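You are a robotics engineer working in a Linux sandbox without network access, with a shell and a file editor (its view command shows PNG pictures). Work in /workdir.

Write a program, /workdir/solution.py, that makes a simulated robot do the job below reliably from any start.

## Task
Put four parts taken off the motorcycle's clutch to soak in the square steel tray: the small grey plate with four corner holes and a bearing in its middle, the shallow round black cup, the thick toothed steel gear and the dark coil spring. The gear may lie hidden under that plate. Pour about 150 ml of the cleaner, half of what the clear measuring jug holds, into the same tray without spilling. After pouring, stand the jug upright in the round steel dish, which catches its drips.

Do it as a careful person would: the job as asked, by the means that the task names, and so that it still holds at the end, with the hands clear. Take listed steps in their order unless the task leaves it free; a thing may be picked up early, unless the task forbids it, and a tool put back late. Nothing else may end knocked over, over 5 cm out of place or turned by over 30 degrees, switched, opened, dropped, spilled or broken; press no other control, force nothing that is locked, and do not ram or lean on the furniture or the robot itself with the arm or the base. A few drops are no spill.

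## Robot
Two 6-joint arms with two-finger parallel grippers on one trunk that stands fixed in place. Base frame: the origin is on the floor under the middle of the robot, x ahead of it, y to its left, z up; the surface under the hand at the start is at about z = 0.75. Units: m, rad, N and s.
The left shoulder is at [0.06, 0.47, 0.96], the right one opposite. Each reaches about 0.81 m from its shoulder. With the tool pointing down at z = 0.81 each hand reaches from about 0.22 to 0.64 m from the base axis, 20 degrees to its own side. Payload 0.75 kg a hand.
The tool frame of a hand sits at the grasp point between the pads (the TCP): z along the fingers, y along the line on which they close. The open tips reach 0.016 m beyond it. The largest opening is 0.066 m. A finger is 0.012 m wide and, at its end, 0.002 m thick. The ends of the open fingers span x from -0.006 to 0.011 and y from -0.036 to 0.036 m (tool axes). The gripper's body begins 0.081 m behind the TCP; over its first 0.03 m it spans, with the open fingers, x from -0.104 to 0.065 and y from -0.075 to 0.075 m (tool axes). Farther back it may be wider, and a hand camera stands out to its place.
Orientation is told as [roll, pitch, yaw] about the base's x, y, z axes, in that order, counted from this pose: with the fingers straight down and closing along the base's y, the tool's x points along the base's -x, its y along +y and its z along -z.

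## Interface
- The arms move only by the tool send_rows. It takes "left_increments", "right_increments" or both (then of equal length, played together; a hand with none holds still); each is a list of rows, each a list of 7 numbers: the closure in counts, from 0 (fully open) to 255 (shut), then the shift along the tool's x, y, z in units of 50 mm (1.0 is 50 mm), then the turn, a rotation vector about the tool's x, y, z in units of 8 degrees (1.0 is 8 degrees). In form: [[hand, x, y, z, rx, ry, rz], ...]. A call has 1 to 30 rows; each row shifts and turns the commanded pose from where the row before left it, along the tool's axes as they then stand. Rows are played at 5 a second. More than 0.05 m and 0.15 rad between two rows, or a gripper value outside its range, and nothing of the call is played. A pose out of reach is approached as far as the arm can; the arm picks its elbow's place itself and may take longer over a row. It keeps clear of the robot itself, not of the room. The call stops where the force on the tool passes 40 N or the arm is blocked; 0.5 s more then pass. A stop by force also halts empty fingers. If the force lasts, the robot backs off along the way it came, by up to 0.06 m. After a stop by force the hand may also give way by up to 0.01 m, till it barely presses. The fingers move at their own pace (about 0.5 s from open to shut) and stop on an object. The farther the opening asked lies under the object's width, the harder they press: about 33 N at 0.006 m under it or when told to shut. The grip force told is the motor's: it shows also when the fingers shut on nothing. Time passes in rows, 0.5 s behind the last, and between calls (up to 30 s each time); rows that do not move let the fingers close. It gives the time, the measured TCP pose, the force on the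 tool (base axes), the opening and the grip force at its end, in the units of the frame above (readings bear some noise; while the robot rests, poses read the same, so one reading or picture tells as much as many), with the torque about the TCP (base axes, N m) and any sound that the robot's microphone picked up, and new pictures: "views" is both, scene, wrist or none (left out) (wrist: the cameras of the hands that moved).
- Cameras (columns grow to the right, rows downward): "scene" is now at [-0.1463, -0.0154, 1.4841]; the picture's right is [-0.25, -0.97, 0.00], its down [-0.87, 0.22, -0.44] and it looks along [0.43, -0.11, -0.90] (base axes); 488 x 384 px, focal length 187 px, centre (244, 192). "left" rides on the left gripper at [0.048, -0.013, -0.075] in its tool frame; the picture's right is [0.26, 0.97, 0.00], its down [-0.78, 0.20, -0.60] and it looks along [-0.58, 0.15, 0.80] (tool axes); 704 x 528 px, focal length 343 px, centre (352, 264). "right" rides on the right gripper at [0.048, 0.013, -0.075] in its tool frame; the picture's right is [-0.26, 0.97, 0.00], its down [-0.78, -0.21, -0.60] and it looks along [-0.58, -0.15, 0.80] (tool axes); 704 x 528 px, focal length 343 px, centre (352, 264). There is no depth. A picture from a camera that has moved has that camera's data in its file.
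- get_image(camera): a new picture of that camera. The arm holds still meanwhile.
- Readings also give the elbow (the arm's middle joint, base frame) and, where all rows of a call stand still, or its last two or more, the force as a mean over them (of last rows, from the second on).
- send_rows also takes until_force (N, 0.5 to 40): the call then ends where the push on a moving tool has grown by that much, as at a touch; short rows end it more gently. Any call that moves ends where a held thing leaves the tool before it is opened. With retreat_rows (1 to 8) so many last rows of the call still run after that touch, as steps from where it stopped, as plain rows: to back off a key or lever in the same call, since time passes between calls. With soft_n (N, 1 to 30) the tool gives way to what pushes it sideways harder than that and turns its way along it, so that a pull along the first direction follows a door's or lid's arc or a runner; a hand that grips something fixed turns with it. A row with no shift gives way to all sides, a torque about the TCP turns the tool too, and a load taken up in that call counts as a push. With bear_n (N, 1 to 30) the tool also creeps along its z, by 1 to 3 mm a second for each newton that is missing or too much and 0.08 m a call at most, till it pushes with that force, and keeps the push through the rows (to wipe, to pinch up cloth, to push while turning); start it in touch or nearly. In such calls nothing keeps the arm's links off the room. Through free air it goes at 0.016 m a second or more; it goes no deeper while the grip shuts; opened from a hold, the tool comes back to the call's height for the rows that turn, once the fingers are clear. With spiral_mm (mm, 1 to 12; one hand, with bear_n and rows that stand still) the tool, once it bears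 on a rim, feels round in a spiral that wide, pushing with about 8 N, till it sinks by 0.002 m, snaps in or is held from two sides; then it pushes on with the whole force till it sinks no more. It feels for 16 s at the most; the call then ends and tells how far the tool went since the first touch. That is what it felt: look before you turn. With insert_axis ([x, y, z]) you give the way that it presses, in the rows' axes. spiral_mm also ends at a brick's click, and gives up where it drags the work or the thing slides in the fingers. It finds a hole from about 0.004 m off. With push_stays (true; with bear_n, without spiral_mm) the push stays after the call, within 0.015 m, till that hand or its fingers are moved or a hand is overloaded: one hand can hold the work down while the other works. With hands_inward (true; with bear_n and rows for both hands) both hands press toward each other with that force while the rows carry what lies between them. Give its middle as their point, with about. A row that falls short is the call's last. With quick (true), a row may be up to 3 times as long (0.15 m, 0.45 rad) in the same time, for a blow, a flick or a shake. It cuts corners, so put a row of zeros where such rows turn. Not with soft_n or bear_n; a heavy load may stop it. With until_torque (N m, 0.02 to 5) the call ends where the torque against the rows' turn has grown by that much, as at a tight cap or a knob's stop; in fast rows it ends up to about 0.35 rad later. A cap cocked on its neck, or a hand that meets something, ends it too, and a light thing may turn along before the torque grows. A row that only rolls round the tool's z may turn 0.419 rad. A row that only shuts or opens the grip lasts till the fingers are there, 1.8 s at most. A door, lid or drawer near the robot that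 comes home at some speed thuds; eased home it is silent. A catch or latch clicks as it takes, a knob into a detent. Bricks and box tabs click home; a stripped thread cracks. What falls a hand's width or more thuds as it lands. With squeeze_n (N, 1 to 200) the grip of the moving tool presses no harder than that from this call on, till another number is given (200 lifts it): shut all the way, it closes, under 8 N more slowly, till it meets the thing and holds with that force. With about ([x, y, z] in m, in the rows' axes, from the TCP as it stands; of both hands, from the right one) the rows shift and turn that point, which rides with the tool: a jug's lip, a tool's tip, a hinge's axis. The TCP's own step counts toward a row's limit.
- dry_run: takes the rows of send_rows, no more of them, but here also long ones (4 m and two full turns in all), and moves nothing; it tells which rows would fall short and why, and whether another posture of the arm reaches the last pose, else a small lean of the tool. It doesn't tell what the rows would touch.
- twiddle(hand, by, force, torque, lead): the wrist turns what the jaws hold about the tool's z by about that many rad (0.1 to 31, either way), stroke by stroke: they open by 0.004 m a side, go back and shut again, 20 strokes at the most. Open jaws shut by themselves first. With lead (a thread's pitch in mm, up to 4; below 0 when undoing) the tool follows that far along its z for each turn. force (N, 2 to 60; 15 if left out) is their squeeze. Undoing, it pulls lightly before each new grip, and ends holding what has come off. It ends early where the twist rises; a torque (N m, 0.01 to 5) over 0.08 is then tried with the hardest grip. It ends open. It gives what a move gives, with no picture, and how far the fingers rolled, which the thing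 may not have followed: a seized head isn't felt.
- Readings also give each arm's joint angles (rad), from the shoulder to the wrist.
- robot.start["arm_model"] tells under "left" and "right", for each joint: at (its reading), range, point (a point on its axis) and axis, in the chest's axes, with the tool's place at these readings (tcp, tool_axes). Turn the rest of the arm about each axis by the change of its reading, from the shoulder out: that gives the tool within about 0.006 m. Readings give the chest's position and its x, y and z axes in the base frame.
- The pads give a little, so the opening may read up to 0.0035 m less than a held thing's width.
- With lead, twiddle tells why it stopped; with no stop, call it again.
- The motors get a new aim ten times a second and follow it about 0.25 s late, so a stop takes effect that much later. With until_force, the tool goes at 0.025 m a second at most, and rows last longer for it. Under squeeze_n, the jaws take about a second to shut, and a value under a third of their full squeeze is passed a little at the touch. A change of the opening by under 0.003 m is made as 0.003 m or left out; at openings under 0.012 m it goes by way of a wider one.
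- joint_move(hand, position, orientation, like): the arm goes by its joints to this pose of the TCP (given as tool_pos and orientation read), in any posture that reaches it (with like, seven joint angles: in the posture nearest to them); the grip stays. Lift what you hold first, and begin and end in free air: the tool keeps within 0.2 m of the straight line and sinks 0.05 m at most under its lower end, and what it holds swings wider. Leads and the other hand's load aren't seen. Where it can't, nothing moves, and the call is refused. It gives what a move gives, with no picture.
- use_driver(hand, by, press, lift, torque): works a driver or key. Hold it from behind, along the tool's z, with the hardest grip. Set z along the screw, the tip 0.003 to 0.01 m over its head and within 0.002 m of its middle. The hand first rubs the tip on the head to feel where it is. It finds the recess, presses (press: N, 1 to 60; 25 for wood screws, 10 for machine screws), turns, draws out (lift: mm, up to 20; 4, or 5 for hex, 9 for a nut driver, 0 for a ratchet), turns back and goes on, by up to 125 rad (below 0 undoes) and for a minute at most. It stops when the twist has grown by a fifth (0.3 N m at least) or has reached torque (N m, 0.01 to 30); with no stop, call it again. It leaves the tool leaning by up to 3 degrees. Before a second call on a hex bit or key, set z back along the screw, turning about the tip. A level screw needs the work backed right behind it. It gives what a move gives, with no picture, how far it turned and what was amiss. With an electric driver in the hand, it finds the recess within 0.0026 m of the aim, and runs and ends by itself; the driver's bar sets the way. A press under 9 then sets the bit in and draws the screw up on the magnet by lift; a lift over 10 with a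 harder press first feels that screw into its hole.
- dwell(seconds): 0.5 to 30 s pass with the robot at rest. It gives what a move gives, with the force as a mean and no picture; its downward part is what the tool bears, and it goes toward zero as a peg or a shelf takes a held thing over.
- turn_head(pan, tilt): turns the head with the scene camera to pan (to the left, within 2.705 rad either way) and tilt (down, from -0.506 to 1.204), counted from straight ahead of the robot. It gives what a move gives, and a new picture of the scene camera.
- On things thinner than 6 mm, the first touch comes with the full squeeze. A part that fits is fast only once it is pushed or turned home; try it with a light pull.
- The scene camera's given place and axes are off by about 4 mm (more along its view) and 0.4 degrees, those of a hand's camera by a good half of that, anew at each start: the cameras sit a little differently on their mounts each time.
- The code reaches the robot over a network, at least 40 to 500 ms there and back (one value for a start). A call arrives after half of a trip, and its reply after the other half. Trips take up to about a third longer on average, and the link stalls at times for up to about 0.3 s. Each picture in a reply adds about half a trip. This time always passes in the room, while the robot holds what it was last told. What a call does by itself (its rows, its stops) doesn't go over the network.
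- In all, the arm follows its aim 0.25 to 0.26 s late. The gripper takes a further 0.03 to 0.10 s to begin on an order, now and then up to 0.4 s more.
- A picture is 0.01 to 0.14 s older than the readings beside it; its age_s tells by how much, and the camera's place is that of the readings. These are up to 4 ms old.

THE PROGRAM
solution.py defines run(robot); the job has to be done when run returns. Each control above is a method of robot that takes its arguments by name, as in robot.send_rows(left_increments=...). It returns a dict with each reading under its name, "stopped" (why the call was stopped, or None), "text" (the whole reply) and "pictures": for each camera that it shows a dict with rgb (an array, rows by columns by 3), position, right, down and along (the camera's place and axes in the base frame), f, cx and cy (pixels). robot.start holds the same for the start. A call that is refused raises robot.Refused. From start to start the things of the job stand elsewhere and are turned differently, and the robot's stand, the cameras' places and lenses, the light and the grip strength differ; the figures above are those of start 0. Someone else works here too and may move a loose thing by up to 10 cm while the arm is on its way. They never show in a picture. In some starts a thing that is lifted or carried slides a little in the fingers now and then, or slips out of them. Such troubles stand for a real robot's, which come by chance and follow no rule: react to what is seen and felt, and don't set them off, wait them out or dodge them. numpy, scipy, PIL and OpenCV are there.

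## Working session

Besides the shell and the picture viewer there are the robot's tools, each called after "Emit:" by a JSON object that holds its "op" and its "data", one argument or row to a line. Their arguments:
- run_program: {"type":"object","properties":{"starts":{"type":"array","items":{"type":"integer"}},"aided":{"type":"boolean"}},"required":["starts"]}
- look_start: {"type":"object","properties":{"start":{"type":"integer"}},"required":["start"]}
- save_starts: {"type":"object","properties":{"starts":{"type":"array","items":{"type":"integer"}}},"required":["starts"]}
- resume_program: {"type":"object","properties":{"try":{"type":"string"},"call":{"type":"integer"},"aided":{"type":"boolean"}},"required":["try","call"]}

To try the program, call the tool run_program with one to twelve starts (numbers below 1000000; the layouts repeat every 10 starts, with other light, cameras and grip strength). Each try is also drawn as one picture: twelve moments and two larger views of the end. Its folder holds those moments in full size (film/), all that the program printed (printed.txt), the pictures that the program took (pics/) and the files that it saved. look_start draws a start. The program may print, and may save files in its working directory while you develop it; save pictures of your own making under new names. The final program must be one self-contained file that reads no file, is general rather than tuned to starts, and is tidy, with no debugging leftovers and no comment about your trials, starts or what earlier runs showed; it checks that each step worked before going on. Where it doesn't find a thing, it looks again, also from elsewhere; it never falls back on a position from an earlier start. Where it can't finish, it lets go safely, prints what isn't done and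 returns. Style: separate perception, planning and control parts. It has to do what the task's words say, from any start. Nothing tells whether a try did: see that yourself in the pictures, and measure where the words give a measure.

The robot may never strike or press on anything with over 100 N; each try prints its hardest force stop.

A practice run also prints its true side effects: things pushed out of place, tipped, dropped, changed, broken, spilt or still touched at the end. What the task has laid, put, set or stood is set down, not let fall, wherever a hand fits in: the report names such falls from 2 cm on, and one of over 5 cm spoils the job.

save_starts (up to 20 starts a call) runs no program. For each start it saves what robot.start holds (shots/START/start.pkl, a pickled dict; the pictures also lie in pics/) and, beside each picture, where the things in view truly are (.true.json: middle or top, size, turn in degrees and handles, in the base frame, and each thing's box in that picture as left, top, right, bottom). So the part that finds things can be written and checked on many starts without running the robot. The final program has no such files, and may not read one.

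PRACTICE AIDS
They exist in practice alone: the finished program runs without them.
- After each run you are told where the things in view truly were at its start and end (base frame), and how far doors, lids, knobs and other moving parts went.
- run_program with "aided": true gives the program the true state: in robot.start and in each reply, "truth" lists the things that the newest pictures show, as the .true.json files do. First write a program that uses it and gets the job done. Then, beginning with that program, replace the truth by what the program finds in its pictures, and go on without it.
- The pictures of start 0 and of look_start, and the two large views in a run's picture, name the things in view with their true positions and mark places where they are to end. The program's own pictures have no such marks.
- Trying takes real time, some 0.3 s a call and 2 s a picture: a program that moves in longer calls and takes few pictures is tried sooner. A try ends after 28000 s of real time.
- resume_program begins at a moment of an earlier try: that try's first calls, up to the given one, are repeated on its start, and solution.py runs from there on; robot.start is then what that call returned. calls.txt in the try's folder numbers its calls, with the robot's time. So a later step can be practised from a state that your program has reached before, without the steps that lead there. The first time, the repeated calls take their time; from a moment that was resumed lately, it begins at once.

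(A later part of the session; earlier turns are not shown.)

```bash
cd /workdir; cat dev/src/00_head.py dev/src/20_view.py dev/src/40_world.py
```

```text
"""Put four clutch parts into the steel tray, pour 150 ml of cleaner over them, stand the jug in the dish.

The file has five parts: geometry, kinematics, perception, planning and control. Lengths are in
metres and angles in radians, in the robot's base frame unless a name says otherwise.
"""
import copy
import itertools
from dataclasses import dataclass, replace

import cv2
import numpy as np
from scipy.spatial import cKDTree
from scipy.spatial.transform import Rotation

# ======================================================================================
# Geometry: frames, and the dimensions of the robot and of the things of the job
# ======================================================================================

UP = np.array([0.0, 0.0, 1.0])
FLOOR = 0.75                    # the surface that the things lie on
CLUTTER_TOP = 0.795             # tools and parts that lie about stay below this
DECK_FRONT, DECK_TOP = 0.18, 0.835
WORK_AREA = (0.19, 0.78, -0.48, 0.46)   # x from, x to, y from, y to


def turn(axis, angle):
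    """Rotation matrices about x (0), y (1) or z (2) for any array of angles."""
    angle = np.asarray(angle, float)
    i, j = (axis + 1) % 3, (axis + 2) % 3
    matrix = np.zeros(angle.shape + (3, 3))
    matrix[..., axis, axis] = 1
    matrix[..., i, i] = matrix[..., j, j] = np.cos(angle)
    matrix[..., j, i] = np.sin(angle)
    matrix[..., i, j] = -np.sin(angle)
    return matrix


def rotation(vector):
    return Rotation.from_rotvec(vector).as_matrix()


def rotation_vector(matrix):
    return Rotation.from_matrix(matrix).as_rotvec()


def transposed(matrix):
    return np.swapaxes(matrix, -1, -2)


def apply(matrix, vector):
    return np.einsum('...ij,...j->...i', matrix, vector)


def norm(vector):
    return np.linalg.norm(vector, axis=-1)


def unit(vector):
    return vector / np.maximum(norm(vector), 1e-9)[..., None]


def wrap(angle):
    return (angle + np.pi) % (2 * np.pi) - np.pi


def bearing(vector):
    return np.arctan2(vector[..., 1], vector[..., 0])


def along(heading):
    """Level unit vectors that point in these headings."""
    return np.stack([np.cos(heading), np.sin(heading), np.zeros_like(heading)], -1)


def at_height(point, z):
    return np.array([point[0], point[1], z])


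def combinations(*ranges):
    """One flat array for each range, running through all their combinations."""
    return [grid.ravel() for grid in np.meshgrid(*ranges, indexing='ij')]


@dataclass
class Pose:
    """A frame, or an array of frames: origin and axes (as columns)."""
    point: np.ndarray
    axes: np.ndarray

    def __matmul__(self, other):
        return Pose(self.point + apply(self.axes, other.point), self.axes @ other.axes)

    def __getitem__(self, index):
        return Pose(self.point[index], self.axes[index])

    def inverse(self):
        return Pose(-apply(transposed(self.axes), self.point), transposed(self.axes))

    def shifted(self, shift):
        return Pose(self.point + shift, self.axes)

    def backed_off(self, distance):
        return self.shifted(-np.asarray(distance)[..., None] * self.axes[..., 2])

    def carry(self, points):
        """Points given in this frame, in the outer frame."""
        return self.point[..., None, :] + points @ transposed(self.axes)

    def towards(self, other, fractions):
        """Frames on the straight way to another one."""
        fractions = np.asarray(fractions)[:, None]
        spin = rotation_vector(self.axes.T @ other.axes)
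        return Pose(self.point + fractions * (other.point - self.point), self.axes @ rotation(fractions * spin))

    def heading(self):
        return bearing(self.axes[..., 0])

    def tilt(self):
        return np.arccos(np.clip(self.axes[..., 2, 2], -1, 1))


def standing(point, heading=0.0):
    return Pose(np.asarray(point, float), turn(2, heading))


# ======================================================================================
# Perception: pictures and the calibration of the arms
# ======================================================================================

class Camera:
    """A hand camera, with the corrections that calibration finds for its mount and for its arm."""

    # How far off things may be: joint readings; shift and turn of the mount; shift and tilt of the base.
    DOUBT = np.r_[np.radians([0.8, 0.4, 0.4, 2.5, 2.5, 2.5]), [0.0025] * 3, np.radians([0.25] * 3),
                  0.01, 0.003, 0.0007, np.radians([0.35] * 2)]

    def __init__(self, limb, start):
        picture = start['pictures'][limb.side]
        self.limb = limb
        self.focal = picture['f']
        self.centre = np.array([picture['cx'], picture['cy']]) - 0.5
        self.height, self.width = picture['rgb'].shape[:2]
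        self.told_mount = read_tool(start, limb.side).inverse() @ self.told_pose(picture)
        self.free = self.free_of_fingers(FULL_OPENING)
        self.correct(np.zeros(len(self.DOUBT)))

    @staticmethod
    def told_pose(picture):
        axes = np.array([picture['right'], picture['down'], picture['along']]).T
        return Pose(np.array(picture['position']), Rotation.from_matrix(axes).as_matrix())

    def correct(self, correction):
        self.correction = correction
        self.mount = Pose(correction[6:9], rotation(correction[9:12])) @ self.told_mount
        self.limb.offsets = correction[:6]
        self.limb.base = Pose(SHOULDER[self.limb.side] + correction[12:15], rotation([*correction[15:], 0]))

    def pose(self, joints):
        return self.limb.tool(joints) @ self.mount

    def pixels(self, local):
        """Pixels of points in the camera's frame; points behind it land far outside."""
        depth = local[..., 2:]
        return np.where(depth > 0.005, local[..., :2] / np.maximum(depth, 0.005) * self.focal + self.centre, -1e4)

    def rays(self, pixels):
        flat = (pixels - self.centre) / self.focal
        return np.concatenate([flat, np.ones_like(flat[..., :1])], -1)

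    def free_of_fingers(self, opening):
        free = np.ones((self.height, self.width), np.uint8)
        for finger in finger_points(opening):
            local = self.told_mount.inverse().carry(finger)
            outline = cv2.convexHull(self.pixels(local[local[:, 2] > 0.006]).astype(np.int32))
            cv2.fillConvexPoly(free, outline, 0)
        return cv2.erode(free, np.ones((25, 25), np.uint8)).astype(np.float32)


def sample(image, pixels):
    """Bilinear values of an image at any array of pixels; zero outside."""
    flat = pixels.reshape(-1, 2).astype(np.float32)
    padded = np.pad(flat, ((0, -len(flat) % 1024), (0, 0))).reshape(-1, 1024, 2)
    values = cv2.remap(image, padded, None, cv2.INTER_LINEAR)
    return values.reshape(-1, *image.shape[2:])[:len(flat)].reshape(pixels.shape[:-1] + image.shape[2:])


class View:
    """One picture of a hand camera, with what hides parts of it masked out."""

    def __init__(self, camera, picture, bend, opening, hiding):
        self.camera = camera
        self.rgb = picture['rgb'].astype(np.float32) / 255
        self.grey = np.sqrt(self.rgb.mean(-1) + 0.002)
        self.joints = Limb(camera.limb.side).solve(camera.told_pose(picture) @ camera.told_mount.inverse(), bend)
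        self.free = camera.free_of_fingers(opening)
        self.free[:3] = self.free[-3:] = self.free[:, :3] = self.free[:, -3:] = 0
        self.cache = {}
        self.locate()
        self._mask_spheres(*hiding)

    def locate(self):
        """Take the camera's pose from the calibration as it now stands."""
        self.pose = self.camera.pose(self.joints)

    def _mask_spheres(self, centres, radii):
        local = self.pose.inverse().carry(centres)
        for pixel, depth, radius in zip(self.camera.pixels(local), local[:, 2], radii):
            if depth > 0.04:
                size = int((radius + 0.005) * self.camera.focal / depth)
                cv2.circle(self.free, (int(pixel[0]), int(pixel[1])), size, 0, -1)

    def project(self, points):
        return self.camera.pixels((points - self.pose.point) @ self.pose.axes)


class Grid:
    """A level raster over part of the work area, on which pictures are laid out as seen from above."""

    def __init__(self, area, step):
        self.step = step
        self.x, self.y = np.arange(area[0], area[1], step), np.arange(area[2], area[3], step)
        self.shape = len(self.x), len(self.y)

    def points(self, z):
        return np.stack(np.broadcast_arrays(self.x[:, None], self.y, z), -1)

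    def lay_out(self, view, image, z):
        """The image on the plane at height z, and for each cell a weight that falls with distance."""
        points = self.points(z)
        pixels = view.project(points).astype(np.float32)
        eye = view.pose.point
        sharpness = np.clip(0.3 ** 2 * np.abs(eye[2] - z) / norm(points - eye) ** 3, 0, 1.5)
        weight = (cv2.remap(view.free, pixels, None, cv2.INTER_LINEAR) > 0.99) * sharpness
        return cv2.remap(image, pixels, None, cv2.INTER_LINEAR), weight.astype(np.float32)


def floor_features(view):
    """Marks on the floor: their places on a common raster, their pixels and their descriptors."""
    grid = Grid((0.15, 0.95, -0.65, 0.65), 0.001)
    image, weight = grid.lay_out(view, view.grey, FLOOR)
    usable = cv2.erode((weight > 0.12).astype(np.uint8), np.ones((9, 9), np.uint8))
    marks, descriptors = cv2.SIFT_create(2500, contrastThreshold=0.008).detectAndCompute(
        np.clip(image * 255, 0, 255).astype(np.uint8), usable)
    cells = np.array([mark.pt for mark in marks]).reshape(-1, 2)
    places = np.c_[grid.x[0] + cells[:, 1] * grid.step, grid.y[0] + cells[:, 0] * grid.step, np.full(len(cells), FLOOR)]
    return cells, view.project(places), descriptors


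def match_floor(first, second, slack):
    """Pixel pairs of the floor marks that two views share, no more than so many cells apart."""
    (cells_a, pixels_a, descriptors_a), (cells_b, pixels_b, descriptors_b) = first, second
    if min(len(cells_a), len(cells_b)) < 20:
        return None
    near = cKDTree(cells_a).sparse_distance_matrix(cKDTree(cells_b), slack, output_type='ndarray')
    allowed = np.zeros((len(cells_a), len(cells_b)), np.uint8)
    allowed[near['i'], near['j']] = 1
    found = cv2.BFMatcher().knnMatch(descriptors_a, descriptors_b, 2, mask=allowed)
    pairs = np.array([(two[0].queryIdx, two[0].trainIdx) for two in found
                      if len(two) == 2 and two[0].distance < min(0.75 * two[1].distance, 250)])
    if len(pairs) < 12:
        return None
    agree = cv2.findHomography(cells_a[pairs[:, 0]], cells_b[pairs[:, 1]], cv2.RANSAC, 1.5)[1]
    if agree is None or agree.sum() < 12:
        return None
    pairs = pairs[agree.ravel() > 0][::1 + int(agree.sum()) // 100]
    return pixels_a[pairs[:, 0]], pixels_b[pairs[:, 1]]


def calibrate(cameras, views, slack):
    """Correct both arms so that all views agree on the floor's marks. Tells for each view how many agree."""
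    features = [floor_features(view) for view in views]
    ends, rays = [], []
    for i, j in itertools.combinations(range(len(views)), 2):
        pair = match_floor(features[i], features[j], slack / 0.001)
        if pair is not None:
            ends += [(i, j)] * len(pair[0])
            rays.append(np.stack([views[i].camera.rays(pair[0]), views[j].camera.rays(pair[1])], 1))
    if not ends:
        return np.zeros(len(views))
    ends, rays = np.array(ends), np.concatenate(rays)

    def misfit(scaled):
        for camera, share in zip(cameras, scaled.reshape(len(cameras), -1)):
            camera.correct(share * Camera.DOUBT)
        for view in views:
            view.locate()
        eyes = np.array([view.pose.point for view in views])[ends]
        sight = apply(np.array([view.pose.axes for view in views])[ends], rays)
        depth = (FLOOR - eyes[..., 2]) / np.minimum(sight[..., 2], -0.05)
        marks = eyes + sight * depth[..., None]
        return (marks[:, 0] - marks[:, 1])[:, :2] / depth.mean(1, keepdims=True) * cameras[0].focal

    scaled = np.concatenate([camera.correction / Camera.DOUBT for camera in cameras])
    for tolerance in np.maximum(500 * slack * 0.55 ** np.arange(12), 0.7):
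        error = misfit(scaled)
        slopes = np.stack([(misfit(scaled + step) - error).ravel() / 1e-3 for step in np.eye(len(scaled)) * 1e-3], 1)
        weighted = slopes.T * np.repeat(0.3 / (1 + (norm(error) / tolerance) ** 2) ** 2, 2)
        scaled = scaled - np.linalg.solve(weighted @ slopes + np.eye(len(scaled)), weighted @ error.ravel() + scaled)
    return np.bincount(ends[norm(misfit(scaled)) < 1].ravel(), minlength=len(views))


# ======================================================================================
# Planning: free space, paths and viewpoints
# ======================================================================================

class Stuck(Exception):
    """A step of the job cannot be done."""


@dataclass(frozen=True)
class Prism:
    """An upright box with rounded corners in a thing's frame; hollow where it has a wall."""
    half: tuple
    corner: float
    bottom: float
    top: float
    x: float = 0.0
    wall: float = 0.0

    def distance(self, points):
        beyond = np.abs(points[..., :2] - [self.x, 0]) - self.half + self.corner
        level = norm(np.maximum(beyond, 0)) + np.minimum(beyond.max(-1), 0) - self.corner
        if self.wall:
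            level = np.abs(level + self.wall / 2) - self.wall / 2
        upright = np.maximum(points[..., 2] - self.top, self.bottom - points[..., 2])
        return np.hypot(np.maximum(level, 0), np.maximum(upright, 0)) + np.minimum(np.maximum(level, upright), 0)


def disc(radius, bottom, top, x=0.0):
    return Prism((radius, radius), radius, bottom, top, x)


SOLIDS = {
    'tray': [Prism((0.088, 0.088), 0.02, -0.1, 0.04, wall=0.008)],
    'dish': [Prism((0.078, 0.078), 0.078, -0.1, 0.031, wall=0.016)],
    'jug': [disc(0.053, 0, 0.05), disc(0.056, 0.05, 0.11), disc(0.06, 0.11, 0.145), disc(0.016, 0.125, 0.145, 0.055),
            Prism((0.006, 0.01), 0.003, 0.03, 0.13, -0.096), Prism((0.023, 0.01), 0.003, 0.121, 0.135, -0.078)],
    'plate': [Prism((0.0275, 0.0275), 0.008, 0, 0.005), disc(0.017, 0, 0.012)],
    'cup': [disc(0.028, 0, 0.015)],
    'gear': [disc(0.029, 0, 0.015)],
    'spring': [Prism((0.017, 0.009), 0.002, 0, 0.018)],
}
DECK = Prism((0.5, 1.0), 0.0, 0.0, DECK_TOP, DECK_FRONT - 0.5)
SURVEYED = Prism((1.0, 0.38), 0.0, -1.0, 2.0, WORK_AREA[1] - 1.0)
SURROUNDINGS_TOP = 0.93         # beside the surveyed strip, taller things may stand


class World:
    """What is known of the scene: the pose of each thing's foot, and where the arms are."""

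    def __init__(self):
        self.things = {}
        self.limbs = {side: Limb(side) for side in SHOULDER}

    def put(self, name, pose):
        """Note a thing's pose. What lies in the tray goes with it."""
        if name == 'tray' and name in self.things:
            last = self.things[name]
            pose = standing(pose.point, last.heading() + wrap(4 * (pose.heading() - last.heading())) / 4)
            for inside in filter(self.in_tray, set(self.things) - {name}):
                self.things[inside] = pose @ last.inverse() @ self.things[inside]
        self.things[name] = pose

    def imagined(self, **things):
        """A copy in which some things stand elsewhere and both arms are parked."""
        other = copy.deepcopy(self)
        other.things.update(things)
        for limb in other.limbs.values():
            limb.posture = PARKED[1]
        return other

    def in_tray(self, name):
        spot = (self.things['tray'].inverse() @ self.things[name]).point
        return np.abs(spot[:2]).max() < 0.078 and spot[2] < 0.03

    def distance(self, points, ground=FLOOR, without=()):
        nearest = np.minimum(points[..., 2] - ground, DECK.distance(points))
        for name, pose in self.things.items():
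            if name not in without:
                local = (points - pose.point) @ pose.axes
                for solid in SOLIDS[name]:
                    nearest = np.minimum(nearest, solid.distance(local))
        return nearest

    def other_arm(self, limb):
        """A few spheres that cover the other arm."""
        other = self.limbs['right' if limb.side == 'left' else 'left']
        centres, radii = other.spheres(other.posture)
        keep = (radii > 0.02) | (np.arange(len(radii)) % 4 == 0)
        return centres[keep], np.maximum(radii[keep], 0.015)

    def clearance(self, limb, joints, opening=FULL_OPENING, ground=FLOOR, without=()):
        """The arm's least distance from things and from the other arm, for each posture."""
        centres, radii = limb.spheres(joints, opening)
        return np.minimum((self.distance(centres, ground, without) - radii).min(-1), self._arm_gap(limb, centres, radii))

    def headroom(self, limb, joints):
        """The arm's height above whatever unknown thing may lie under it, for each posture."""
        centres, radii = limb.spheres(joints)
        centres, radii = centres[..., :-7, :], radii[:-7]
        beside = np.clip((SURVEYED.distance(centres) + radii) / 0.04, 0, 1)
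        return (centres[..., 2] - radii - CLUTTER_TOP - beside * (SURROUNDINGS_TOP - CLUTTER_TOP)).min(-1)

    def _arm_gap(self, limb, centres, radii):
        others, sizes = self.other_arm(limb)
        keep = (radii > 0.02) | (np.arange(len(radii)) % 4 == 0)
        gaps = norm(centres[..., keep, None, :] - others) - sizes - radii[keep, None]
        return gaps.min((-1, -2)) - 0.02


def joint_line(*postures):
    """A dense path through postures."""
    legs = [np.linspace(a, b, 2 + int(np.abs(b - a).dot([30, 30, 20, 8, 10, 6])))[1:]
            for a, b in zip(postures, postures[1:])]
    return np.concatenate(legs)


def tool_line(limb, joints, *goals):
    """A dense path that takes the tool straight through poses, or None where the arm cannot."""
    legs, start = [], limb.tool(joints)
    for goal in goals:
        length = norm(goal.point - start.point) / 0.004 + norm(rotation_vector(start.axes.T @ goal.axes)) / 0.03
        legs.append(limb.solve(start.towards(goal, np.linspace(0, 1, 2 + int(length))[1:]), bend_of(joints)))
        start = goal
    path = np.concatenate(legs)
    smooth = np.abs(np.diff(path, axis=0, prepend=[joints])).max() < 0.3
    return path if smooth and comfort(path).min() > -0.05 else None


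def free_path(world, limb, start, goal, opening):
    """A short path between two postures that keeps well clear of everything, lifting the arm where needed."""
    def raised(joints, angle):
        return joints - [0, angle, 0, 0, 0, 0]

    def drawn_in(joints):
        return np.r_[joints[0], -0.1, 1.7, joints[3:]]

    lifts = (0.0, 0.1, 0.22, 0.4)
    routes = [(raised(start, a), raised(goal, b)) for a, b in sorted(itertools.product(lifts, lifts), key=sum)]
    routes += [(raised(start, a), drawn_in(start), drawn_in(goal), raised(goal, a)) for a in (0.0, 0.22)]
    best, best_shortfall = None, np.inf
    for route in routes:
        path = np.vstack([start, joint_line(start, *route, goal)])
        clear = world.clearance(limb, path, opening)
        high = world.headroom(limb, path)
        tips = limb.tool(path).point
        want_clear, want_high = [
            np.minimum(wish, np.minimum(value[0] + 0.3 * norm(tips - tips[0]), value[-1] + 0.3 * norm(tips - tips[-1])))
            for value, wish in ((clear, 0.035), (high, 0.015))]
        shortfall = max((want_clear - clear).max(), (want_high - high).max())
        if shortfall < best_shortfall and clear.min() > min(0.004, clear[0] - 0.002):
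            best, best_shortfall = path, shortfall
        if best_shortfall < 0.004:
            break
    if best is None:
        raise Stuck(f'no free path for the {limb.side} arm')
    return best


def blocked_sight(eyes, target, centres, radii):
    """Whether spheres stand between each eye and the target."""
    sight = (target - eyes)[:, None]
    share = np.clip(((centres - eyes[:, None]) * sight).sum(-1) / (sight ** 2).sum(-1), 0, 1)
    return (norm(eyes[:, None] + share[..., None] * sight - centres) < radii + 0.02).any(1)


def viewpoints(world, camera, subject, count, distances, elevations, seed=0):
    """Postures from which a camera sees the subject's points whole, near, and from different sides."""
    limb, target = camera.limb, subject.mean(0)
    start = limb.posture
    draw = np.random.default_rng(seed).uniform
    tries = 30000
    axes = tool_axes(bearing(target - limb.base.point) + draw(-1.9, 1.9, tries), draw(-0.5, 1.5, tries), draw(-3.1, 3.1, tries))
    pixels = np.c_[draw(0.3, 0.7, tries) * camera.width, draw(0.12, 0.8, tries) * camera.height]
    sight = apply(axes @ camera.mount.axes, unit(camera.rays(pixels)))
    distance, elevation = draw(*distances, tries), np.arcsin(-sight[:, 2])
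    eyes = Pose(target - distance[:, None] * sight, axes @ camera.mount.axes)
    joints = limb.solve(eyes @ camera.mount.inverse(), bend_of(start))
    keep = np.flatnonzero((comfort(joints) > 0.05) & (elevation > elevations[0]) & (elevation < elevations[1]))
    seen = sample(camera.free, camera.pixels(eyes[keep].inverse().carry(subject))).mean(1)
    merit = 6 * seen - distance[keep] / distances[1] - 0.08 * np.abs(joints[keep] - start).max(1)
    order = np.argsort(-merit)[:500]
    keep, merit = keep[order], merit[order]
    if not len(keep):
        return []
    safe = (world.headroom(limb, joints[keep]) > 0.02) & (world.clearance(limb, joints[keep]) > 0.04)
    merit = np.where(safe, merit - 3 * blocked_sight(eyes.point[keep], target, *world.other_arm(limb)), -np.inf)
    chosen = []
    while len(chosen) < count and np.isfinite(merit.max()):
        best = keep[np.argmax(merit)]
        chosen.append(joints[best])
        angle = np.arccos(np.clip(sight[keep] @ sight[best], -1, 1))
        merit = merit - 2 * np.maximum(0, 1 - angle / 0.35) - 0.05 * np.abs(joints[keep] - joints[best]).max(1)
        merit[keep == best] = -np.inf
    return chosen
```

```bash
cd /workdir; cat dev/src/30_find.py; cat dev/lg; cat dev/edit1.py | head -30
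```

```text
# ======================================================================================
# Perception: finding things by their edges
# ======================================================================================

def gradients(image):
    return cv2.Sobel(image, -1, 1, 0, scale=0.125), cv2.Sobel(image, -1, 0, 1, scale=0.125)


def edge_field(grey, faintest=0.004):
    """For each pixel the direction of its edge, as a vector at twice the angle of length up to 1."""
    across, down = gradients(cv2.GaussianBlur(grey, (0, 0), 0.7))
    energy = across ** 2 + down ** 2
    scale = energy + 0.6 * cv2.GaussianBlur(energy, (0, 0), 3) + faintest ** 2
    return np.dstack([down ** 2 - across ** 2, -2 * across * down]) / scale[..., None]


def doubled(directions):
    x, y = np.moveaxis(unit(directions), -1, 0)
    return np.stack([x * x - y * y, 2 * x * y], -1)


def edges_of(view, blur):
    """A view's edge field, spread by so many pixels, with the mask as its third channel."""
    if blur not in view.cache:
        field = cv2.GaussianBlur(edge_field(view.grey) * view.free[..., None], (0, 0), blur)
        view.cache[blur] = np.dstack([field, view.free])
    return view.cache[blur]


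def curve(points):
    """Rows of place and direction along a closed line."""
    return np.c_[points, unit(np.roll(points, -1, 0) - np.roll(points, 1, 0))]


def circle(radius, z, count=48, centre=(0, 0)):
    return curve(np.reshape(radius, (-1, 1)) * along(np.arange(count) * 2 * np.pi / count) + at_height(centre, z))


def segment(start, end, count):
    return np.c_[np.linspace(start, end, count), np.tile(unit(np.subtract(end, start)), (count, 1))]


def rounded_square(half, corner, z, count):
    straight = half - corner
    side = segment((half, -straight, z), (half, straight, z), count // 4)
    bend = circle(corner, z, 16, (straight, straight))[1:4]
    return np.concatenate([turned(np.r_[side, bend], quarter * np.pi / 2) for quarter in range(4)])


def turned(outline, heading):
    return (outline.reshape(-1, 3) @ turn(2, heading).T).reshape(-1, 6)


def pose_fit(views, outline, poses, blur):
    """How well an outline lies on the views' edges at each of several poses, from about 0 to 1."""
    places, directions = poses.carry(outline[:, :3]), outline[:, 3:] @ transposed(poses.axes)
    total, weight = 0.0, 0.1
    for view in views:
        pixels = view.project(places)
        edges = sample(edges_of(view, blur), pixels)
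        nearness = min(1.5, (0.3 / norm(places.mean((0, 1)) - view.pose.point)) ** 2)
        total += nearness * (edges[..., :2] * doubled(view.project(places + 5e-4 * directions) - pixels)).sum(-1).mean(-1)
        weight += nearness * edges[..., 2].mean(-1)
    return total / weight


def polish(fit, pose, spread, blurs=(3, 3, 2, 2, 1, 1, 1, 1), pivot=(0, 0, 0)):
    """The pose nearby that fits best, and its fit. The spread covers shifts, then turns about a point of the thing."""
    draw = np.random.default_rng(0).standard_normal
    centre = pose.point + pose.axes @ pivot

    def moved(changes):
        spin = rotation(changes[:, 3:])
        return Pose(centre + changes[:, :3] + spin @ (pose.point - centre), spin @ pose.axes)

    best, spread = np.zeros(6), np.array(spread, float)
    for blur in blurs:
        changes = best + spread * draw((40 * np.count_nonzero(spread), 6))
        changes[0] = best
        elite = changes[np.argsort(-fit(moved(changes), blur))[:len(changes) // 12]]
        best, spread = elite.mean(0), 0.65 * elite.std(0) + 0.3 * spread
    return moved(best[None])[0], fit(moved(best[None]), blurs[-1])[0]


def plane_field(views, grid, z, field_of):
    """A field, such as the edges, on the plane at height z, as far as the views agree on it."""
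    total, weights = 0, 0
    for view in views:
        image, weight = grid.lay_out(view, view.grey, z)
        weight = cv2.erode(weight, np.ones((5, 5), np.uint8))[..., None]
        total, weights = total + field_of(image) * weight, weights + weight
    return total / (weights + 0.3)


def correlate(field, kernel):
    return sum(cv2.filter2D(field[..., i], -1, kernel[..., i].astype(np.float32), borderType=cv2.BORDER_CONSTANT)
               for i in range(field.shape[-1]))


def best_cells(scores, border, count, apart):
    """Row, column and layer of the highest separate peaks in a stack of maps, away from the border."""
    top = np.max(scores, 0)
    cells = np.argwhere((top >= cv2.dilate(top, np.ones((apart, apart), np.uint8)))[border:-border, border:-border]) + border
    return [(i, j, np.argmax([score[i, j] for score in scores])) for i, j in cells[np.argsort(-top[tuple(cells.T)])[:count]]]


def around(point, reach):
    return point[0] - reach, point[0] + reach, point[1] - reach, point[1] + reach


def widened(area, margin):
    return np.add(area, [-margin, margin, -margin, margin])


def outline_guesses(views, outline, area, foot, headings):
    """Poses in an area at which the level lines of an outline show best."""
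    half = int(norm(outline[:, :2]).max() / 0.002) + 1
    grid = Grid(widened(area, half * 0.002), 0.001)
    fields = {z: cv2.GaussianBlur(plane_field(views, grid, foot + z, edge_field), (0, 0), 1.2)[::2, ::2]
              for z in set(outline[:, 2])}
    scores = []
    for heading in headings:
        score = 0
        for z, field in fields.items():
            line = turned(outline[outline[:, 2] == z], heading)
            kernel = np.zeros((2 * half + 1, 2 * half + 1, 2))
            np.add.at(kernel, tuple(np.round(line[:, :2].T / 0.002).astype(int) + half), doubled(line[:, [4, 3]]))
            score += correlate(field, kernel)
        scores.append(score)
    return [standing([grid.x[2 * i], grid.y[2 * j], foot], headings[k]) for i, j, k in best_cells(scores, half, 4, 9)]


def stripe_field(grey):
    """For each pixel the direction of the stripes about it, at twice the angle, and how busy it is, up to 1."""
    across, down = gradients(np.log(cv2.GaussianBlur(grey, (0, 0), 0.6) + 0.05))
    field = np.dstack([down ** 2 - across ** 2, -2 * across * down, across ** 2 + down ** 2])
    field = cv2.GaussianBlur(field, (0, 0), 1.2)
    return field / (field[..., 2:] + 0.05 ** 2)


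def spring_template(heading):
    """A busy patch with cross stripes inside and two long flanks, on calm ground; in cells of 1 mm."""
    cells = np.stack(np.meshgrid(*[np.arange(-32, 33)] * 2, indexing='ij'), -1)
    length, side = np.moveaxis(np.abs(cells @ turn(2, heading)[:2, :2]), -1, 0)
    body, core, flanks, ground = [zone / zone.sum() for zone in (
        (length < 17.5) & (side < 9.5), (length < 17.5) & (side < 5), (length < 16) & (side > 7) & (side < 10.5),
        (length < 28) & (side < 20) & ((length > 21) | (side > 13)))]
    stripes = core - flanks / 2
    return np.dstack([stripes * np.cos(2 * heading), -stripes * np.sin(2 * heading), body - ground]) / 2


def coil_rhythm(views, pose):
    """How much more the brightness along a pose's x beats at the spring's pitch than at other ones."""
    x, y = np.meshgrid(np.linspace(-0.016, 0.016, 65), np.linspace(-0.004, 0.004, 5))
    points = pose.carry(np.stack([x, y, np.full_like(x, 0.013)], -1))
    total, weight = 0.0, 0.1
    for view in views:
        pixels = view.project(points)
        steps = np.diff(np.log(sample(view.grey, pixels) + 0.05), axis=1)
        own, finer, coarser = [np.abs((steps * np.exp(2j * np.pi * x[:, 1:] / pitch)).mean(1)).mean()
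                               for pitch in (0.0055, 0.004, 0.007)]
        share = sample(view.free, pixels).min() * min(1.5, (0.3 / norm(pose.point - view.pose.point)) ** 3)
        total, weight = total + share * (own - (finer + coarser) / 2), weight + share
    return total / weight


def spring_sightings(views, area, foot):
    """Poses in an area that look like the lying spring, each with its fit."""
    grid = Grid(widened(area, 0.032), 0.001)
    field = plane_field(views, grid, foot + 0.01, stripe_field)
    headings = np.arange(30) * np.pi / 30
    scores = [correlate(field, spring_template(heading)) for heading in headings]
    found = [(standing([grid.x[i], grid.y[j], foot], headings[k]), scores[k][i, j]) for i, j, k in best_cells(scores, 32, 5, 25)]
    return [(pose, score + 6 * coil_rhythm(views, pose)) for pose, score in found]


def jug_rim():
    angle = wrap(np.arange(96) * 2 * np.pi / 96)
    return circle(0.0588 + 0.0113 * np.exp(-(np.abs(angle) / 0.36) ** 1.8), 0.1455, 96)


@dataclass(frozen=True)
class Appearance:
    """The edges of a thing in its own frame, the headings that differ, and the fit that counts as seeing it."""
    outline: np.ndarray
    headings: np.ndarray
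    least_fit: float


PLATE_HOLES = [circle(radius, 0.006, 12, (x, y)) for x in (-0.018, 0.018) for y in (-0.018, 0.018)
               for radius in (0.003, 0.0062)]
APPEARANCE = {
    'tray': Appearance(rounded_square(0.0835, 0.014, 0.0392, 120), np.radians(np.arange(0, 90, 2.5)), 0.36),
    'dish': Appearance(circle(0.0765, 0.0315, 120), np.zeros(1), 0.3),
    'jug': Appearance(jug_rim(), np.radians(np.arange(0, 360, 10)), 0.24),
    'plate': Appearance(np.concatenate([rounded_square(0.0265, 0.009, 0.006, 48), *PLATE_HOLES, circle(0.0155, 0.012, 32),
                                        circle(0.0097, 0.012, 24)]), np.radians(np.arange(0, 90, 6)), 0.24),
    'cup': Appearance(np.concatenate([circle(0.0272, 0.015, 64), circle(0.0243, 0.015, 48), circle(0.011, 0.012, 24)]),
                      np.zeros(1), 0.26),
    'gear': Appearance(np.concatenate([circle(0.0257, 0.015, 64), circle(0.022, 0.015, 64)]), np.zeros(1), 0.26),
    'spring': Appearance(None, None, 0.46),
}
LOOKALIKES = {'cup': 'gear', 'gear': 'cup'}


def refit(name, views, pose, slack=0.003):
    """The pose of a standing thing close to a guess, and its fit."""
    if name == 'spring':
        return max(spring_sightings(views, around(pose.point, 3 * slack), pose.point[2]), key=fit_of, default=(pose, 0.0))
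    look = APPEARANCE[name]
    spread = [slack, slack, 0.002 if len(views) > 1 else 0, 0, 0, 0.06 if len(look.headings) > 1 else 0]
    return polish(lambda poses, blur: pose_fit(views, look.outline, poses, blur), pose, spread)


def sightings(name, views, area, feet):
    """The poses in an area at which a thing shows, best first, each with its fit."""
    look = APPEARANCE[name]
    if name == 'spring':
        found = spring_sightings(views, area, feet[0])
    else:
        found = [refit(name, views, guess, 0.002) for foot in feet
                 for guess in outline_guesses(views, look.outline, area, foot, look.headings)]
    found = [(pose, fit) for pose, fit in found if fit > look.least_fit]
    if name in LOOKALIKES:
        found = [(pose, fit) for pose, fit in found if fit > fit_of(refit(LOOKALIKES[name], views, pose))]
    return sorted(found, key=fit_of, reverse=True)


def fit_of(sighting):
    return sighting[1]


def clutter_map(views, pose):
    """A function that tells for points about a part how much seems to lie there, from 0 to 1."""
    grid = Grid(around(pose.point, 0.07), 0.001)
    busy = plane_field(views, grid, pose.point[2] + 0.007, stripe_field)[..., 2].copy()
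    return lambda points: sample(busy, (points[..., 1::-1] - [grid.y[0], grid.x[0]]) / grid.step)


# ======================================================================================
# Perception: the jug in the hand, and its contents
# ======================================================================================

JUG_RADIUS, JUG_FLARE = 0.0475, 0.0655          # inside, at the foot, and its growth with height
JUG_FLOOR = 0.004                               # where the liquid's edge would show with nothing in it
JUG_OUTLINE = np.concatenate([jug_rim(), circle(0.048, 0.002, 48)])


def refit_jug(views, pose):
    """The pose of the jug close to a guess, with its tilt, and its fit."""
    def fit(poses, blur):
        return pose_fit(views, JUG_OUTLINE, poses, blur)

    pose, _ = polish(fit, pose, [0.007, 0.007, 0.007, 0.04, 0.04, 0.05], (6, 5, 4, 3, 3, 2), pivot=(0, 0, 0.14))
    return polish(fit, pose, [0.002, 0.002, 0.001, 0.02, 0.02, 0.03], (2, 2, 1, 1, 1, 1), pivot=(0, 0, 0.14))


def level_profiles(view, jug, levels):
    """How clearly the liquid's edge shows at each level: by brightness on the near wall, by tint on the far one."""
    towards_eye = bearing(jug.inverse().carry(view.pose.point[None])[0])
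    tint = (view.rgb[..., 1] - view.rgb[..., 0]) / (view.rgb.mean(-1) + 0.05)
    profiles = []
    for image, side, step in ((np.log(view.grey), 0, 0.05), (tint, np.pi, 0.03)):
        outward = along(towards_eye + side + np.linspace(-0.9, 0.9, 60))
        z = levels[:, None] - (JUG_RADIUS + JUG_FLARE * levels[:, None]) * (outward @ jug.axes[2]) / jug.axes[2, 2]
        pixels = view.project(jug.carry((JUG_RADIUS + JUG_FLARE * z[..., None]) * outward + z[..., None] * UP))
        strip = cv2.GaussianBlur(sample(image, pixels), (0, 0), 1.5, sigmaY=2.5)
        clear = cv2.erode(sample(view.free, pixels), np.ones((21, 7), np.uint8))
        profiles.append((np.tanh(-7 * np.gradient(strip, axis=0) / step) * clear).mean(1))
    return profiles


def jug_contents(views, jug):
    """The millilitres in a nearly upright jug, or None where the views do not agree on a level."""
    levels = np.arange(0.007, 0.07, 0.00025)
    from_the_side = [view for view in views if unit(view.pose.point - jug.point - 0.07 * UP)[2] < 0.73]
    if not from_the_side:
        return None
    near, far = np.mean([level_profiles(view, jug, levels) for view in from_the_side], 0)
    close = np.abs(levels[:, None] - levels) < 0.004
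    i, j = np.unravel_index(np.argmax(np.where(close, near[:, None] + far, -1)), close.shape)
    if min(near[i], far[j]) < 0.15:
        return None
    depth = np.linspace(JUG_FLOOR, (levels[i] + levels[j]) / 2, 50)
    return 1e6 * np.pi * np.mean((JUG_RADIUS + JUG_FLARE * depth) ** 2) * (depth[-1] - depth[0])

#!/bin/bash
# lg RUN 'from-regex' 'keep-regex' maxlines
sed -n "/$2/,\$p" /workdir/runs/$1/log.txt | grep -E "$3" | cut -c1-150 | head -${4:-30}
import re
def sub(path,old,new,count=1):
    s=open(path).read();assert s.count(old)>=1,(path,old[:60]);open(path,'w').write(s.replace(old,new,count))
def between(path,start,end,new):
    s=open(path).read();i=s.index(start);j=s.index(end,i) if end else len(s);open(path,'w').write(s[:i]+new+s[j:])
if __name__=='__main__':
    H,K,W,P,A,J=['dev/src/'+f for f in ('00_head.py','10_kin.py','40_world.py','50_plan.py','60_arm.py','70_job.py')]
    sub(H,'import itertools\n','import copy\nimport itertools\n')
    sub(K,"FULL_OPENING = 0.066\n","""FULL_OPENING = 0.066
SHOULDER_STRENGTH = 1.22        # kg m that the shoulder lifts with some reserve
PARKED = {1: np.array([0.35, -0.3, 1.75, 0.0, 1.5, 0.0]),         # for each side that the wrist bends to
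          -1: np.array([0.35, -0.3, 2.3, 0.0, -0.4, 0.0])}
""")
    between(A,"PARKED = {","ROW_SHIFT,","")
    sub(K,"    def spheres(self, joints, opening",'''    def moment(self, joints, mass, centre):
        """The kg m on the shoulder, with a mass in the hand whose centre is given in the tool frame."""
        elbow, wrist, tool = self.links(joints)
        outward = unit((wrist - self.base.point) * [1, 1, 0])
        weights = ((0.79, (self.base.point + elbow) / 2), (0.74, (elbow + wrist) / 2),
                   (0.96, wrist + 0.09 * tool.axes[..., 2]), (mass, tool.point + apply(tool.axes, centre)))
        return sum(kilograms * ((place - self.base.point) * outward).sum(-1) for kilograms, place in weights)

    def spheres(self, joints, opening''')
    sub(W,"    def in_tray(self, name):",'''    def imagined(self, **things):
        """A copy in which some things stand elsewhere and both arms are parked."""
        other = copy.deepcopy(self)
        other.things.update(things)
        for limb in other.limbs.values():
            limb.posture = PARKED[1]
        return other
```

```bash
cd /workdir; cat dev/src/50_plan.py
```

```text
# ======================================================================================
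# Planning: taking, carrying and setting down
# ======================================================================================

CARRY_HEIGHT = {'part': 0.804, 'jug': 0.815}    # of a carried thing's foot
TRAY_FLOOR = DISH_FLOOR = FLOOR + 0.0035
JUG_MASS = 0.43                                 # kg, filled


def rings(*radii_and_heights):
    return np.concatenate([circle(radius, z, 16)[:, :3] for radius, z in radii_and_heights])


HULLS = {
    'tray': rounded_square(0.085, 0.014, 0.04, 16)[:, :3],
    'dish': rings((0.078, 0.031)),
    'jug': np.r_[rings((0.05, 0), (0.054, 0.07), (0.06, 0.145)), [(0.071, 0, 0.145), (-0.1, 0, 0.03), (-0.1, 0, 0.13)]],
    'plate': rounded_square(0.027, 0.009, 0, 8)[:, :3],
    'cup': rings((0.028, 0)),
    'gear': rings((0.029, 0)),
    'spring': np.array([(x, y, z) for x in (-0.017, 0, 0.017) for y, z in ((-0.009, 0.009), (0, 0), (0.009, 0.009))]),
}


@dataclass(frozen=True)
class Load:
    """A thing in a hand: its pose in the tool frame, its width, and the opening that frees it."""
    name: str
    seat: Pose
    width: float
    opening: float
    by_handle: bool = False

    def stand_off(self, tool):
        """From where the hand comes to the thing, and to where it leaves it."""
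        return tool.backed_off(0.055) if self.by_handle else tool.shifted(0.045 * UP)

    def outlook(self, tool):
        """Where the hand stops on its way to the thing, with the thing in front of its camera."""
        return self.stand_off(tool) if self.by_handle else tool.backed_off(0.035).shifted(0.02 * UP)

    def tool_for(self, pose):
        return pose @ self.seat.inverse()

    def ease(self, limb, joints):
        """How far postures are from the limits of the arm's reach and strength; bad below 0."""
        moment = limb.moment(joints, JUG_MASS * (self.name == 'jug'), self.seat.carry(0.045 * UP[None])[0])
        return np.fmin(comfort(joints), SHOULDER_STRENGTH - moment)

    def room(self, world, limb, joints, ground=-1.0):
        """The least distance of the opened hand, its arm and the load from other things, for each posture."""
        hull = (limb.tool(joints) @ self.seat).carry(HULLS[self.name])
        return np.minimum(world.clearance(limb, joints, self.opening, ground, (self.name,)),
                          world.distance(hull, -1.0, (self.name,)).min(-1))


@dataclass(frozen=True)
class Plan:
    """A way to do a step. Its merit is 1 at best, and it is unsafe below 0."""
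    merit: float
    tool: Pose = None
    load: Load = None
    path: np.ndarray = None
    bend: int = 1


NO_PLAN = Plan(-np.inf)


def best_of(plans, enough=np.inf):
    best = NO_PLAN
    for plan in plans:
        best = plan if plan.merit > best.merit else best
        if best.merit >= enough:
            break
    return best


def merit_of(room, ample_room, ease):
    return np.minimum(np.minimum(room / ample_room, (ease + 0.02) / 0.17), 1)


def trust_in(world, limb, postures):
    """A factor on a merit that falls from 1 as the arm dips to where unseen things may stand."""
    return 1 / (1 + 80 * max(0, -world.headroom(limb, postures).min()))


@dataclass(frozen=True)
class Grip:
    """A way to pinch a part: its width there, the finger tips' height on it, and the hand's headings on it."""
    width: float
    height: float
    headings: np.ndarray
    cost: float = 0.0


ALL_ROUND = np.radians(np.arange(0, 360, 5))
GRIPS = {
    'plate': [Grip(0.033, 0.0055, ALL_ROUND), Grip(0.0536, 0.001, np.radians([0, 90, 180, 270]), 0.6)],
    'cup': [Grip(0.055, 0.003, ALL_ROUND)],
    'gear': [Grip(0.057, 0.003, ALL_ROUND)],
    'spring': [Grip(0.018, 0.003, np.radians([-8, 0, 8, 172, 180, 188])), Grip(0.034, 0.003, np.radians([90, 270]), 0.5)],
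}
PAD = np.array([0.005, 0.0, 0.009])     # the spot of the pads that pinches, in the tool frame
FINGER_END = np.array([(-0.005, 0.0, 0.016), (0.011, 0.0, 0.016)])


def pinches(world, limb, name, grip, clutter, tried):
    """The best way to take a part with a given grip, from above, avoiding headings that have failed."""
    part = world.things[name]
    opening = min(FULL_OPENING, grip.width + 0.018)
    heading, lean = combinations(part.heading() + grip.headings, np.arange(0.1, 0.9, 0.04))
    axes = tool_axes(heading, lean)
    point = part.point - apply(axes, PAD)
    point[:, 2] = part.point[2] + grip.height - (FINGER_END @ transposed(axes))[..., 2].min(-1)
    tools = Pose(point, axes)
    joints = limb.solve(tools, 1)
    ease = np.minimum(comfort(joints), comfort(limb.solve(tools.shifted(0.06 * UP), 1)))
    keep = np.flatnonzero(ease > -0.02)
    if not len(keep):
        return NO_PLAN
    landing = np.array([(x, side * (opening / 2 + y), 0) for x in np.linspace(-0.014, 0.008, 12)
                        for y in np.linspace(0.002, 0.014, 7) for side in (-1, 1)])
    busy = clutter(standing(part.point, heading[keep]).carry(landing)).mean(-1)
    room = world.clearance(limb, joints[keep], opening, -1.0, (name,))
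    merit = merit_of(room + 0.003, 0.009, ease[keep] + 0.07) - grip.cost - 0.8 * busy - 0.7 * lean[keep] ** 2
    for failed in tried:
        merit -= 0.3 * np.exp(-(wrap(heading[keep] - failed) / 0.25) ** 2)
    tool = tools[keep[np.argmax(merit)]]
    return Plan(merit.max(), tool, Load(name, tool.inverse() @ part, grip.width, opening))


def plan_pick(world, limb, name, clutter, tried):
    return best_of(pinches(world, limb, name, grip, clutter, tried) for grip in GRIPS[name])


def plan_place(world, limb, load):
    """Where to set a part down in the tray: level if possible, with room for the hand and for the other parts."""
    tray, tries = world.things['tray'], 4000
    draw = np.random.default_rng(0).uniform
    spots = np.c_[np.sign(draw(-1, 1, (tries, 2))) * (0.048 - 0.048 * draw(0, 1, (tries, 2)) ** 3), np.zeros(tries)]
    swing, tip = draw(-2.2, 2.2, tries), np.maximum(0, draw(-0.15, 0.3, tries))
    lean = np.arccos(-load.seat.axes[2, 2])
    axes = tool_axes(bearing(tray.point - limb.base.point) + swing, lean - tip)
    underside = np.r_[load.seat.carry(HULLS[load.name]), FINGER_END] @ transposed(axes)
    point = tray.carry(spots) - apply(axes, load.seat.point)
    point[:, 2] = TRAY_FLOOR + 0.0005 - underside[..., 2].min(-1)
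    tools = Pose(point, axes)
    joints = limb.solve(tools, 1)
    ease = np.minimum(comfort(joints), comfort(limb.solve(tools.shifted(0.06 * UP), 1)))
    keep = np.flatnonzero(ease > 0)
    if not len(keep):
        return NO_PLAN
    cornered = np.minimum(np.abs(spots[keep, :2]), 0.04).sum(-1) / 0.08
    merit = merit_of(load.room(world, limb, joints[keep]), 0.011, ease[keep])
    best = np.argmax(merit + 1.2 * cornered - 0.8 * tip[keep] - 0.04 * np.abs(swing[keep]))
    return Plan(merit[best], tools[keep[best]], load)


def plan_carry(world, limb, joints, load, goal, enough=0.7, rises=(0, 0.04, 0.12),
               asides=(0, 0.05, -0.05, 0.11, -0.11, 0.18, -0.18)):
    """A low path that takes a load, as upright as it is, from one hovering pose to another, round what stands between."""
    start = limb.tool(joints) @ load.seat
    swing = wrap(goal.heading() - start.heading())
    leaning = Pose(goal.point, turn(2, -swing) @ goal.axes)
    shares = np.linspace(0, 1, 7)[1:]
    sideways = np.cross(UP, along(bearing(goal.point - start.point)))
    detours = [aside * sideways + rise * UP for rise in rises for aside in asides]

    def attempt(swing, detour):
        poses = start.towards(leaning, shares)
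        poses = Pose(poses.point + np.minimum(1, 2 * np.sin(np.pi * shares))[:, None] * detour, turn(2, swing * shares) @ poses.axes)
        path = tool_line(limb, joints, *(load.tool_for(poses[i]) for i in range(len(shares))))
        if path is None:
            return NO_PLAN
        merit = merit_of(load.room(world, limb, path[::3], CLUTTER_TOP - 0.015).min(), 0.01, load.ease(limb, path).min())
        directness = 1 - 0.6 * norm(detour) - 2 * detour[2] - 0.02 * abs(swing)
        return Plan(merit * directness * trust_in(world, limb, path[::3]), path=path)

    swings = [swing] + [swing - 2 * np.pi * np.sign(swing)] * bool(abs(swing) > 2)
    return best_of((attempt(swing, detour) for detour in detours for swing in swings), enough)


# ======================================================================================
# Planning: the jug
# ======================================================================================

LIP = np.array([0.0705, 0.0, 0.145])
SPOUT_REACH = 0.066             # from the jug's axis to where the liquid runs over
HANDLE_TOP = np.array([-0.074, 0.0, 0.132])     # the middle of the handle's level upper arm
HANDLE_THICKNESS, HANDLE_OPENING = 0.008, 0.03
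JUG_HEADINGS = ALL_ROUND[::2]
TURNING_LIFT = 0.003            # just enough to take the jug's weight off the floor
STEEPEST_POUR = np.radians(80)


def tipped(upright, tilts):
    """Poses of the jug as it tips from an upright pose, with its lip sinking straight down."""
    tilts = np.asarray(tilts, float)
    height = np.maximum(FLOOR + 0.1, upright.point[2] + LIP[2] * np.cos(tilts) - 0.02 * np.sin(tilts))
    axes = upright.axes @ turn(1, tilts)
    return Pose(at_height(upright.carry(LIP[None])[0], 0) + height[..., None] * UP - apply(axes, LIP), axes)


def plan_pour(world, limb, joints, load):
    """The way to the side of the tray from which the hand can best tip the jug."""
    middle = at_height(world.things['tray'].point, CARRY_HEIGHT['jug'] + 0.005)
    outward = along(bearing(middle - limb.base.point))
    options = []
    for heading, nearer in itertools.product(JUG_HEADINGS, (0, 0.03)):
        upright = standing(middle - nearer * outward - (LIP[0] + 0.025) * along(heading), heading)
        tipping = limb.solve(load.tool_for(tipped(upright, np.linspace(0, STEEPEST_POUR, 12))), bend_of(joints))
        ease = load.ease(limb, tipping).min()
        if ease > 0 and np.abs(tipping[:, 4]).min() > 0.4 and np.abs(np.diff(tipping, axis=0)).max() < 0.5:
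            merit = merit_of(load.room(world, limb, tipping).min(), 0.022, ease)
            options.append((merit * trust_in(world, limb, tipping) * (1 - 5 * nearer), upright))
    return best_arrival(world, limb, joints, load, options)


def plan_set_jug(world, limb, joints, load, foot, worths=1.0):
    """The way to above a spot, with the heading at which the hand can best stand the jug there and leave."""
    options = []
    for heading, worth in np.broadcast(JUG_HEADINGS, worths):
        above, down = standing(at_height(foot, CARRY_HEIGHT['jug']), heading), load.tool_for(standing(foot, heading))
        stages = np.array([limb.solve(tool, bend_of(joints)) for tool in (
            load.tool_for(above), down, load.stand_off(down), load.stand_off(down).shifted(0.05 * UP))])
        ease = load.ease(limb, stages).min()
        if ease > 0 and np.abs(np.diff(stages, axis=0)).max() < 1:
            room = world.clearance(limb, stages, load.opening, CLUTTER_TOP - 0.015, ('jug',)).min()
            room = min(room, world.distance(standing(foot, heading).carry(HULLS['jug'][-2:]), -1.0, ('jug', 'dish')).min())
            options.append((worth * merit_of(room, 0.015, ease) * trust_in(world, limb, stages) ** 0.3, above))
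    return best_arrival(world, limb, joints, load, options)


def plan_stand(world, limb, joints, load):
    return plan_set_jug(world, limb, joints, load, at_height(world.things['dish'].point, DISH_FLOOR))


def best_arrival(world, limb, joints, load, options):
    """Of several goals, each with its merit, the best one that a load can be carried to."""
    now = (limb.tool(joints) @ load.seat).heading()
    options = [(merit * (1 - 0.05 * abs(wrap(goal.heading() - now))), goal) for merit, goal in options if merit > 0]
    best = NO_PLAN
    for merit, goal in sorted(options, key=lambda option: -option[0])[:12]:
        if merit > 1.1 * best.merit:
            carry = plan_carry(world, limb, joints, load, goal, enough=0.8 * merit)
            if carry.merit > 0:
                best = best_of([best, Plan(min(merit, 1.2 * carry.merit), load.tool_for(goal), load, carry.path)])
    return best


def plan_jug_grip(world, limb, steps, pitches=(0.13, 0.0, 0.26), enough=0.6):
    """The grip that serves best for the given steps: from the side, with one finger hooked under the handle's upper arm."""
    jug = world.things['jug']

    def hold(side, spin, pitch):
        axes = tool_axes(side * np.pi / 2, np.pi / 2 - pitch, side * spin * np.pi / 2)
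        return Pose(HANDLE_TOP - 0.003 * axes[:, 0], axes)

    def attempt(pitch, bend, spin, side):
        tool = jug @ hold(side, spin, pitch)
        load = Load('jug', hold(side, spin, 0.0).inverse(), HANDLE_THICKNESS, HANDLE_OPENING, by_handle=True)
        before = load.stand_off(tool)
        start = limb.solve(before.shifted(0.04 * UP), bend)
        reach = tool_line(limb, start, before, tool) if comfort(start) > 0 else None
        lift = None if reach is None else tool_line(limb, reach[-1], tool.shifted((CARRY_HEIGHT['jug'] - jug.point[2]) * UP))
        if lift is None:
            return NO_PLAN
        room = world.clearance(limb, reach[::3], load.opening, CLUTTER_TOP - 0.015, ('jug',)).min()
        merit = merit_of(room, 0.015, load.ease(limb, np.r_[reach, lift]).min()) * trust_in(world, limb, reach[::3]) ** 0.3
        joints = lift[-1]
        for step in steps:
            plan = step(world, limb, joints, load) if merit > 0 else NO_PLAN
            if plan.merit <= 0:
                return NO_PLAN
            merit, joints = min(merit, plan.merit), plan.path[-1]
        return Plan(merit * (1 - pitch ** 2 * 3 - 0.1 * (bend < 0) - 0.1 * (spin < 0)), tool, load, bend=bend)

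    return best_of(itertools.starmap(attempt, itertools.product(pitches, (1, -1), (1, -1), (1, -1))), enough)


def handle_merits(world, limb, foot, step):
    """For each heading of the jug at a spot: how well a hand could take it there, give or take a little, and do a step."""
    headings = JUG_HEADINGS[::2]
    merits = np.maximum(0, [plan_jug_grip(world.imagined(jug=standing(foot, heading)), limb, (step,), (0.13,), 0.5).merit
                            for heading in headings])
    return np.interp(JUG_HEADINGS, headings, merits * (1 + np.roll(merits, 1) + np.roll(merits, -1)) / 3, period=2 * np.pi)


def plan_rim_turn(world, limb, joints, load, heading):
    goal = standing(world.things['jug'].point + TURNING_LIFT * UP, heading)
    return plan_carry(world, limb, joints, load, goal, rises=(0,), asides=(0,))


def plan_rim_grip(world, limb, heading):
    """The grip on the jug's wall, from above, with which the hand can turn the jug to a heading."""
    jug = world.things['jug']

    def attempt(lean, flip, place):
        wall = Pose(np.array([0.0567, 0, 0.131]), turn(1, JUG_FLARE) @ tool_axes(np.pi / 2, lean, flip))
        load = Load('jug', (standing(np.zeros(3), place) @ wall).inverse(), 0.002, 0.032)
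        ends = [load.tool_for(pose) for pose in (jug, standing(jug.point, heading))]
        stages = np.array([limb.solve(tool, 1) for tool in ends + [load.stand_off(tool) for tool in ends]])
        if comfort(stages).min() < 0.05:
            return NO_PLAN
        return Plan(plan_rim_turn(world, limb, stages[0], load, heading).merit * (1 - 0.4 * abs(lean)), ends[0], load)

    places = np.radians([90, -90, 120, -120, 60, -60, 145, -145])
    return best_of(itertools.starmap(attempt, itertools.product((0, 0.3, -0.3), (0, np.pi), places)), enough=0.9)


def slid(seat, now):
    """Whether a load sits otherwise in the hand, by more than the cameras' error."""
    change = seat.inverse() @ now
    return norm(rotation_vector(change.axes)[:2]) > 0.04 or norm(change.carry(LIP[None])[0] - LIP) > 0.012


def retained(tilt):
    """The millilitres that stay in the jug at a tilt."""
    z = np.linspace(JUG_FLOOR, LIP[2], 300)
    radius = JUG_RADIUS + JUG_FLARE * z
    crest = LIP[2] * np.cos(tilt) - SPOUT_REACH * np.sin(tilt)
    edge = np.clip((z * np.cos(tilt) - crest) / np.sin(tilt) / radius, -1, 1)
    return 1e6 * np.mean(radius ** 2 * (np.arccos(edge) - edge * np.sqrt(1 - edge ** 2))) * (z[-1] - z[0])


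def tilt_retaining(millilitres):
    tilts = np.radians(np.arange(88, 20, -0.5))
    return np.interp(millilitres, [retained(tilt) for tilt in tilts], tilts)
```

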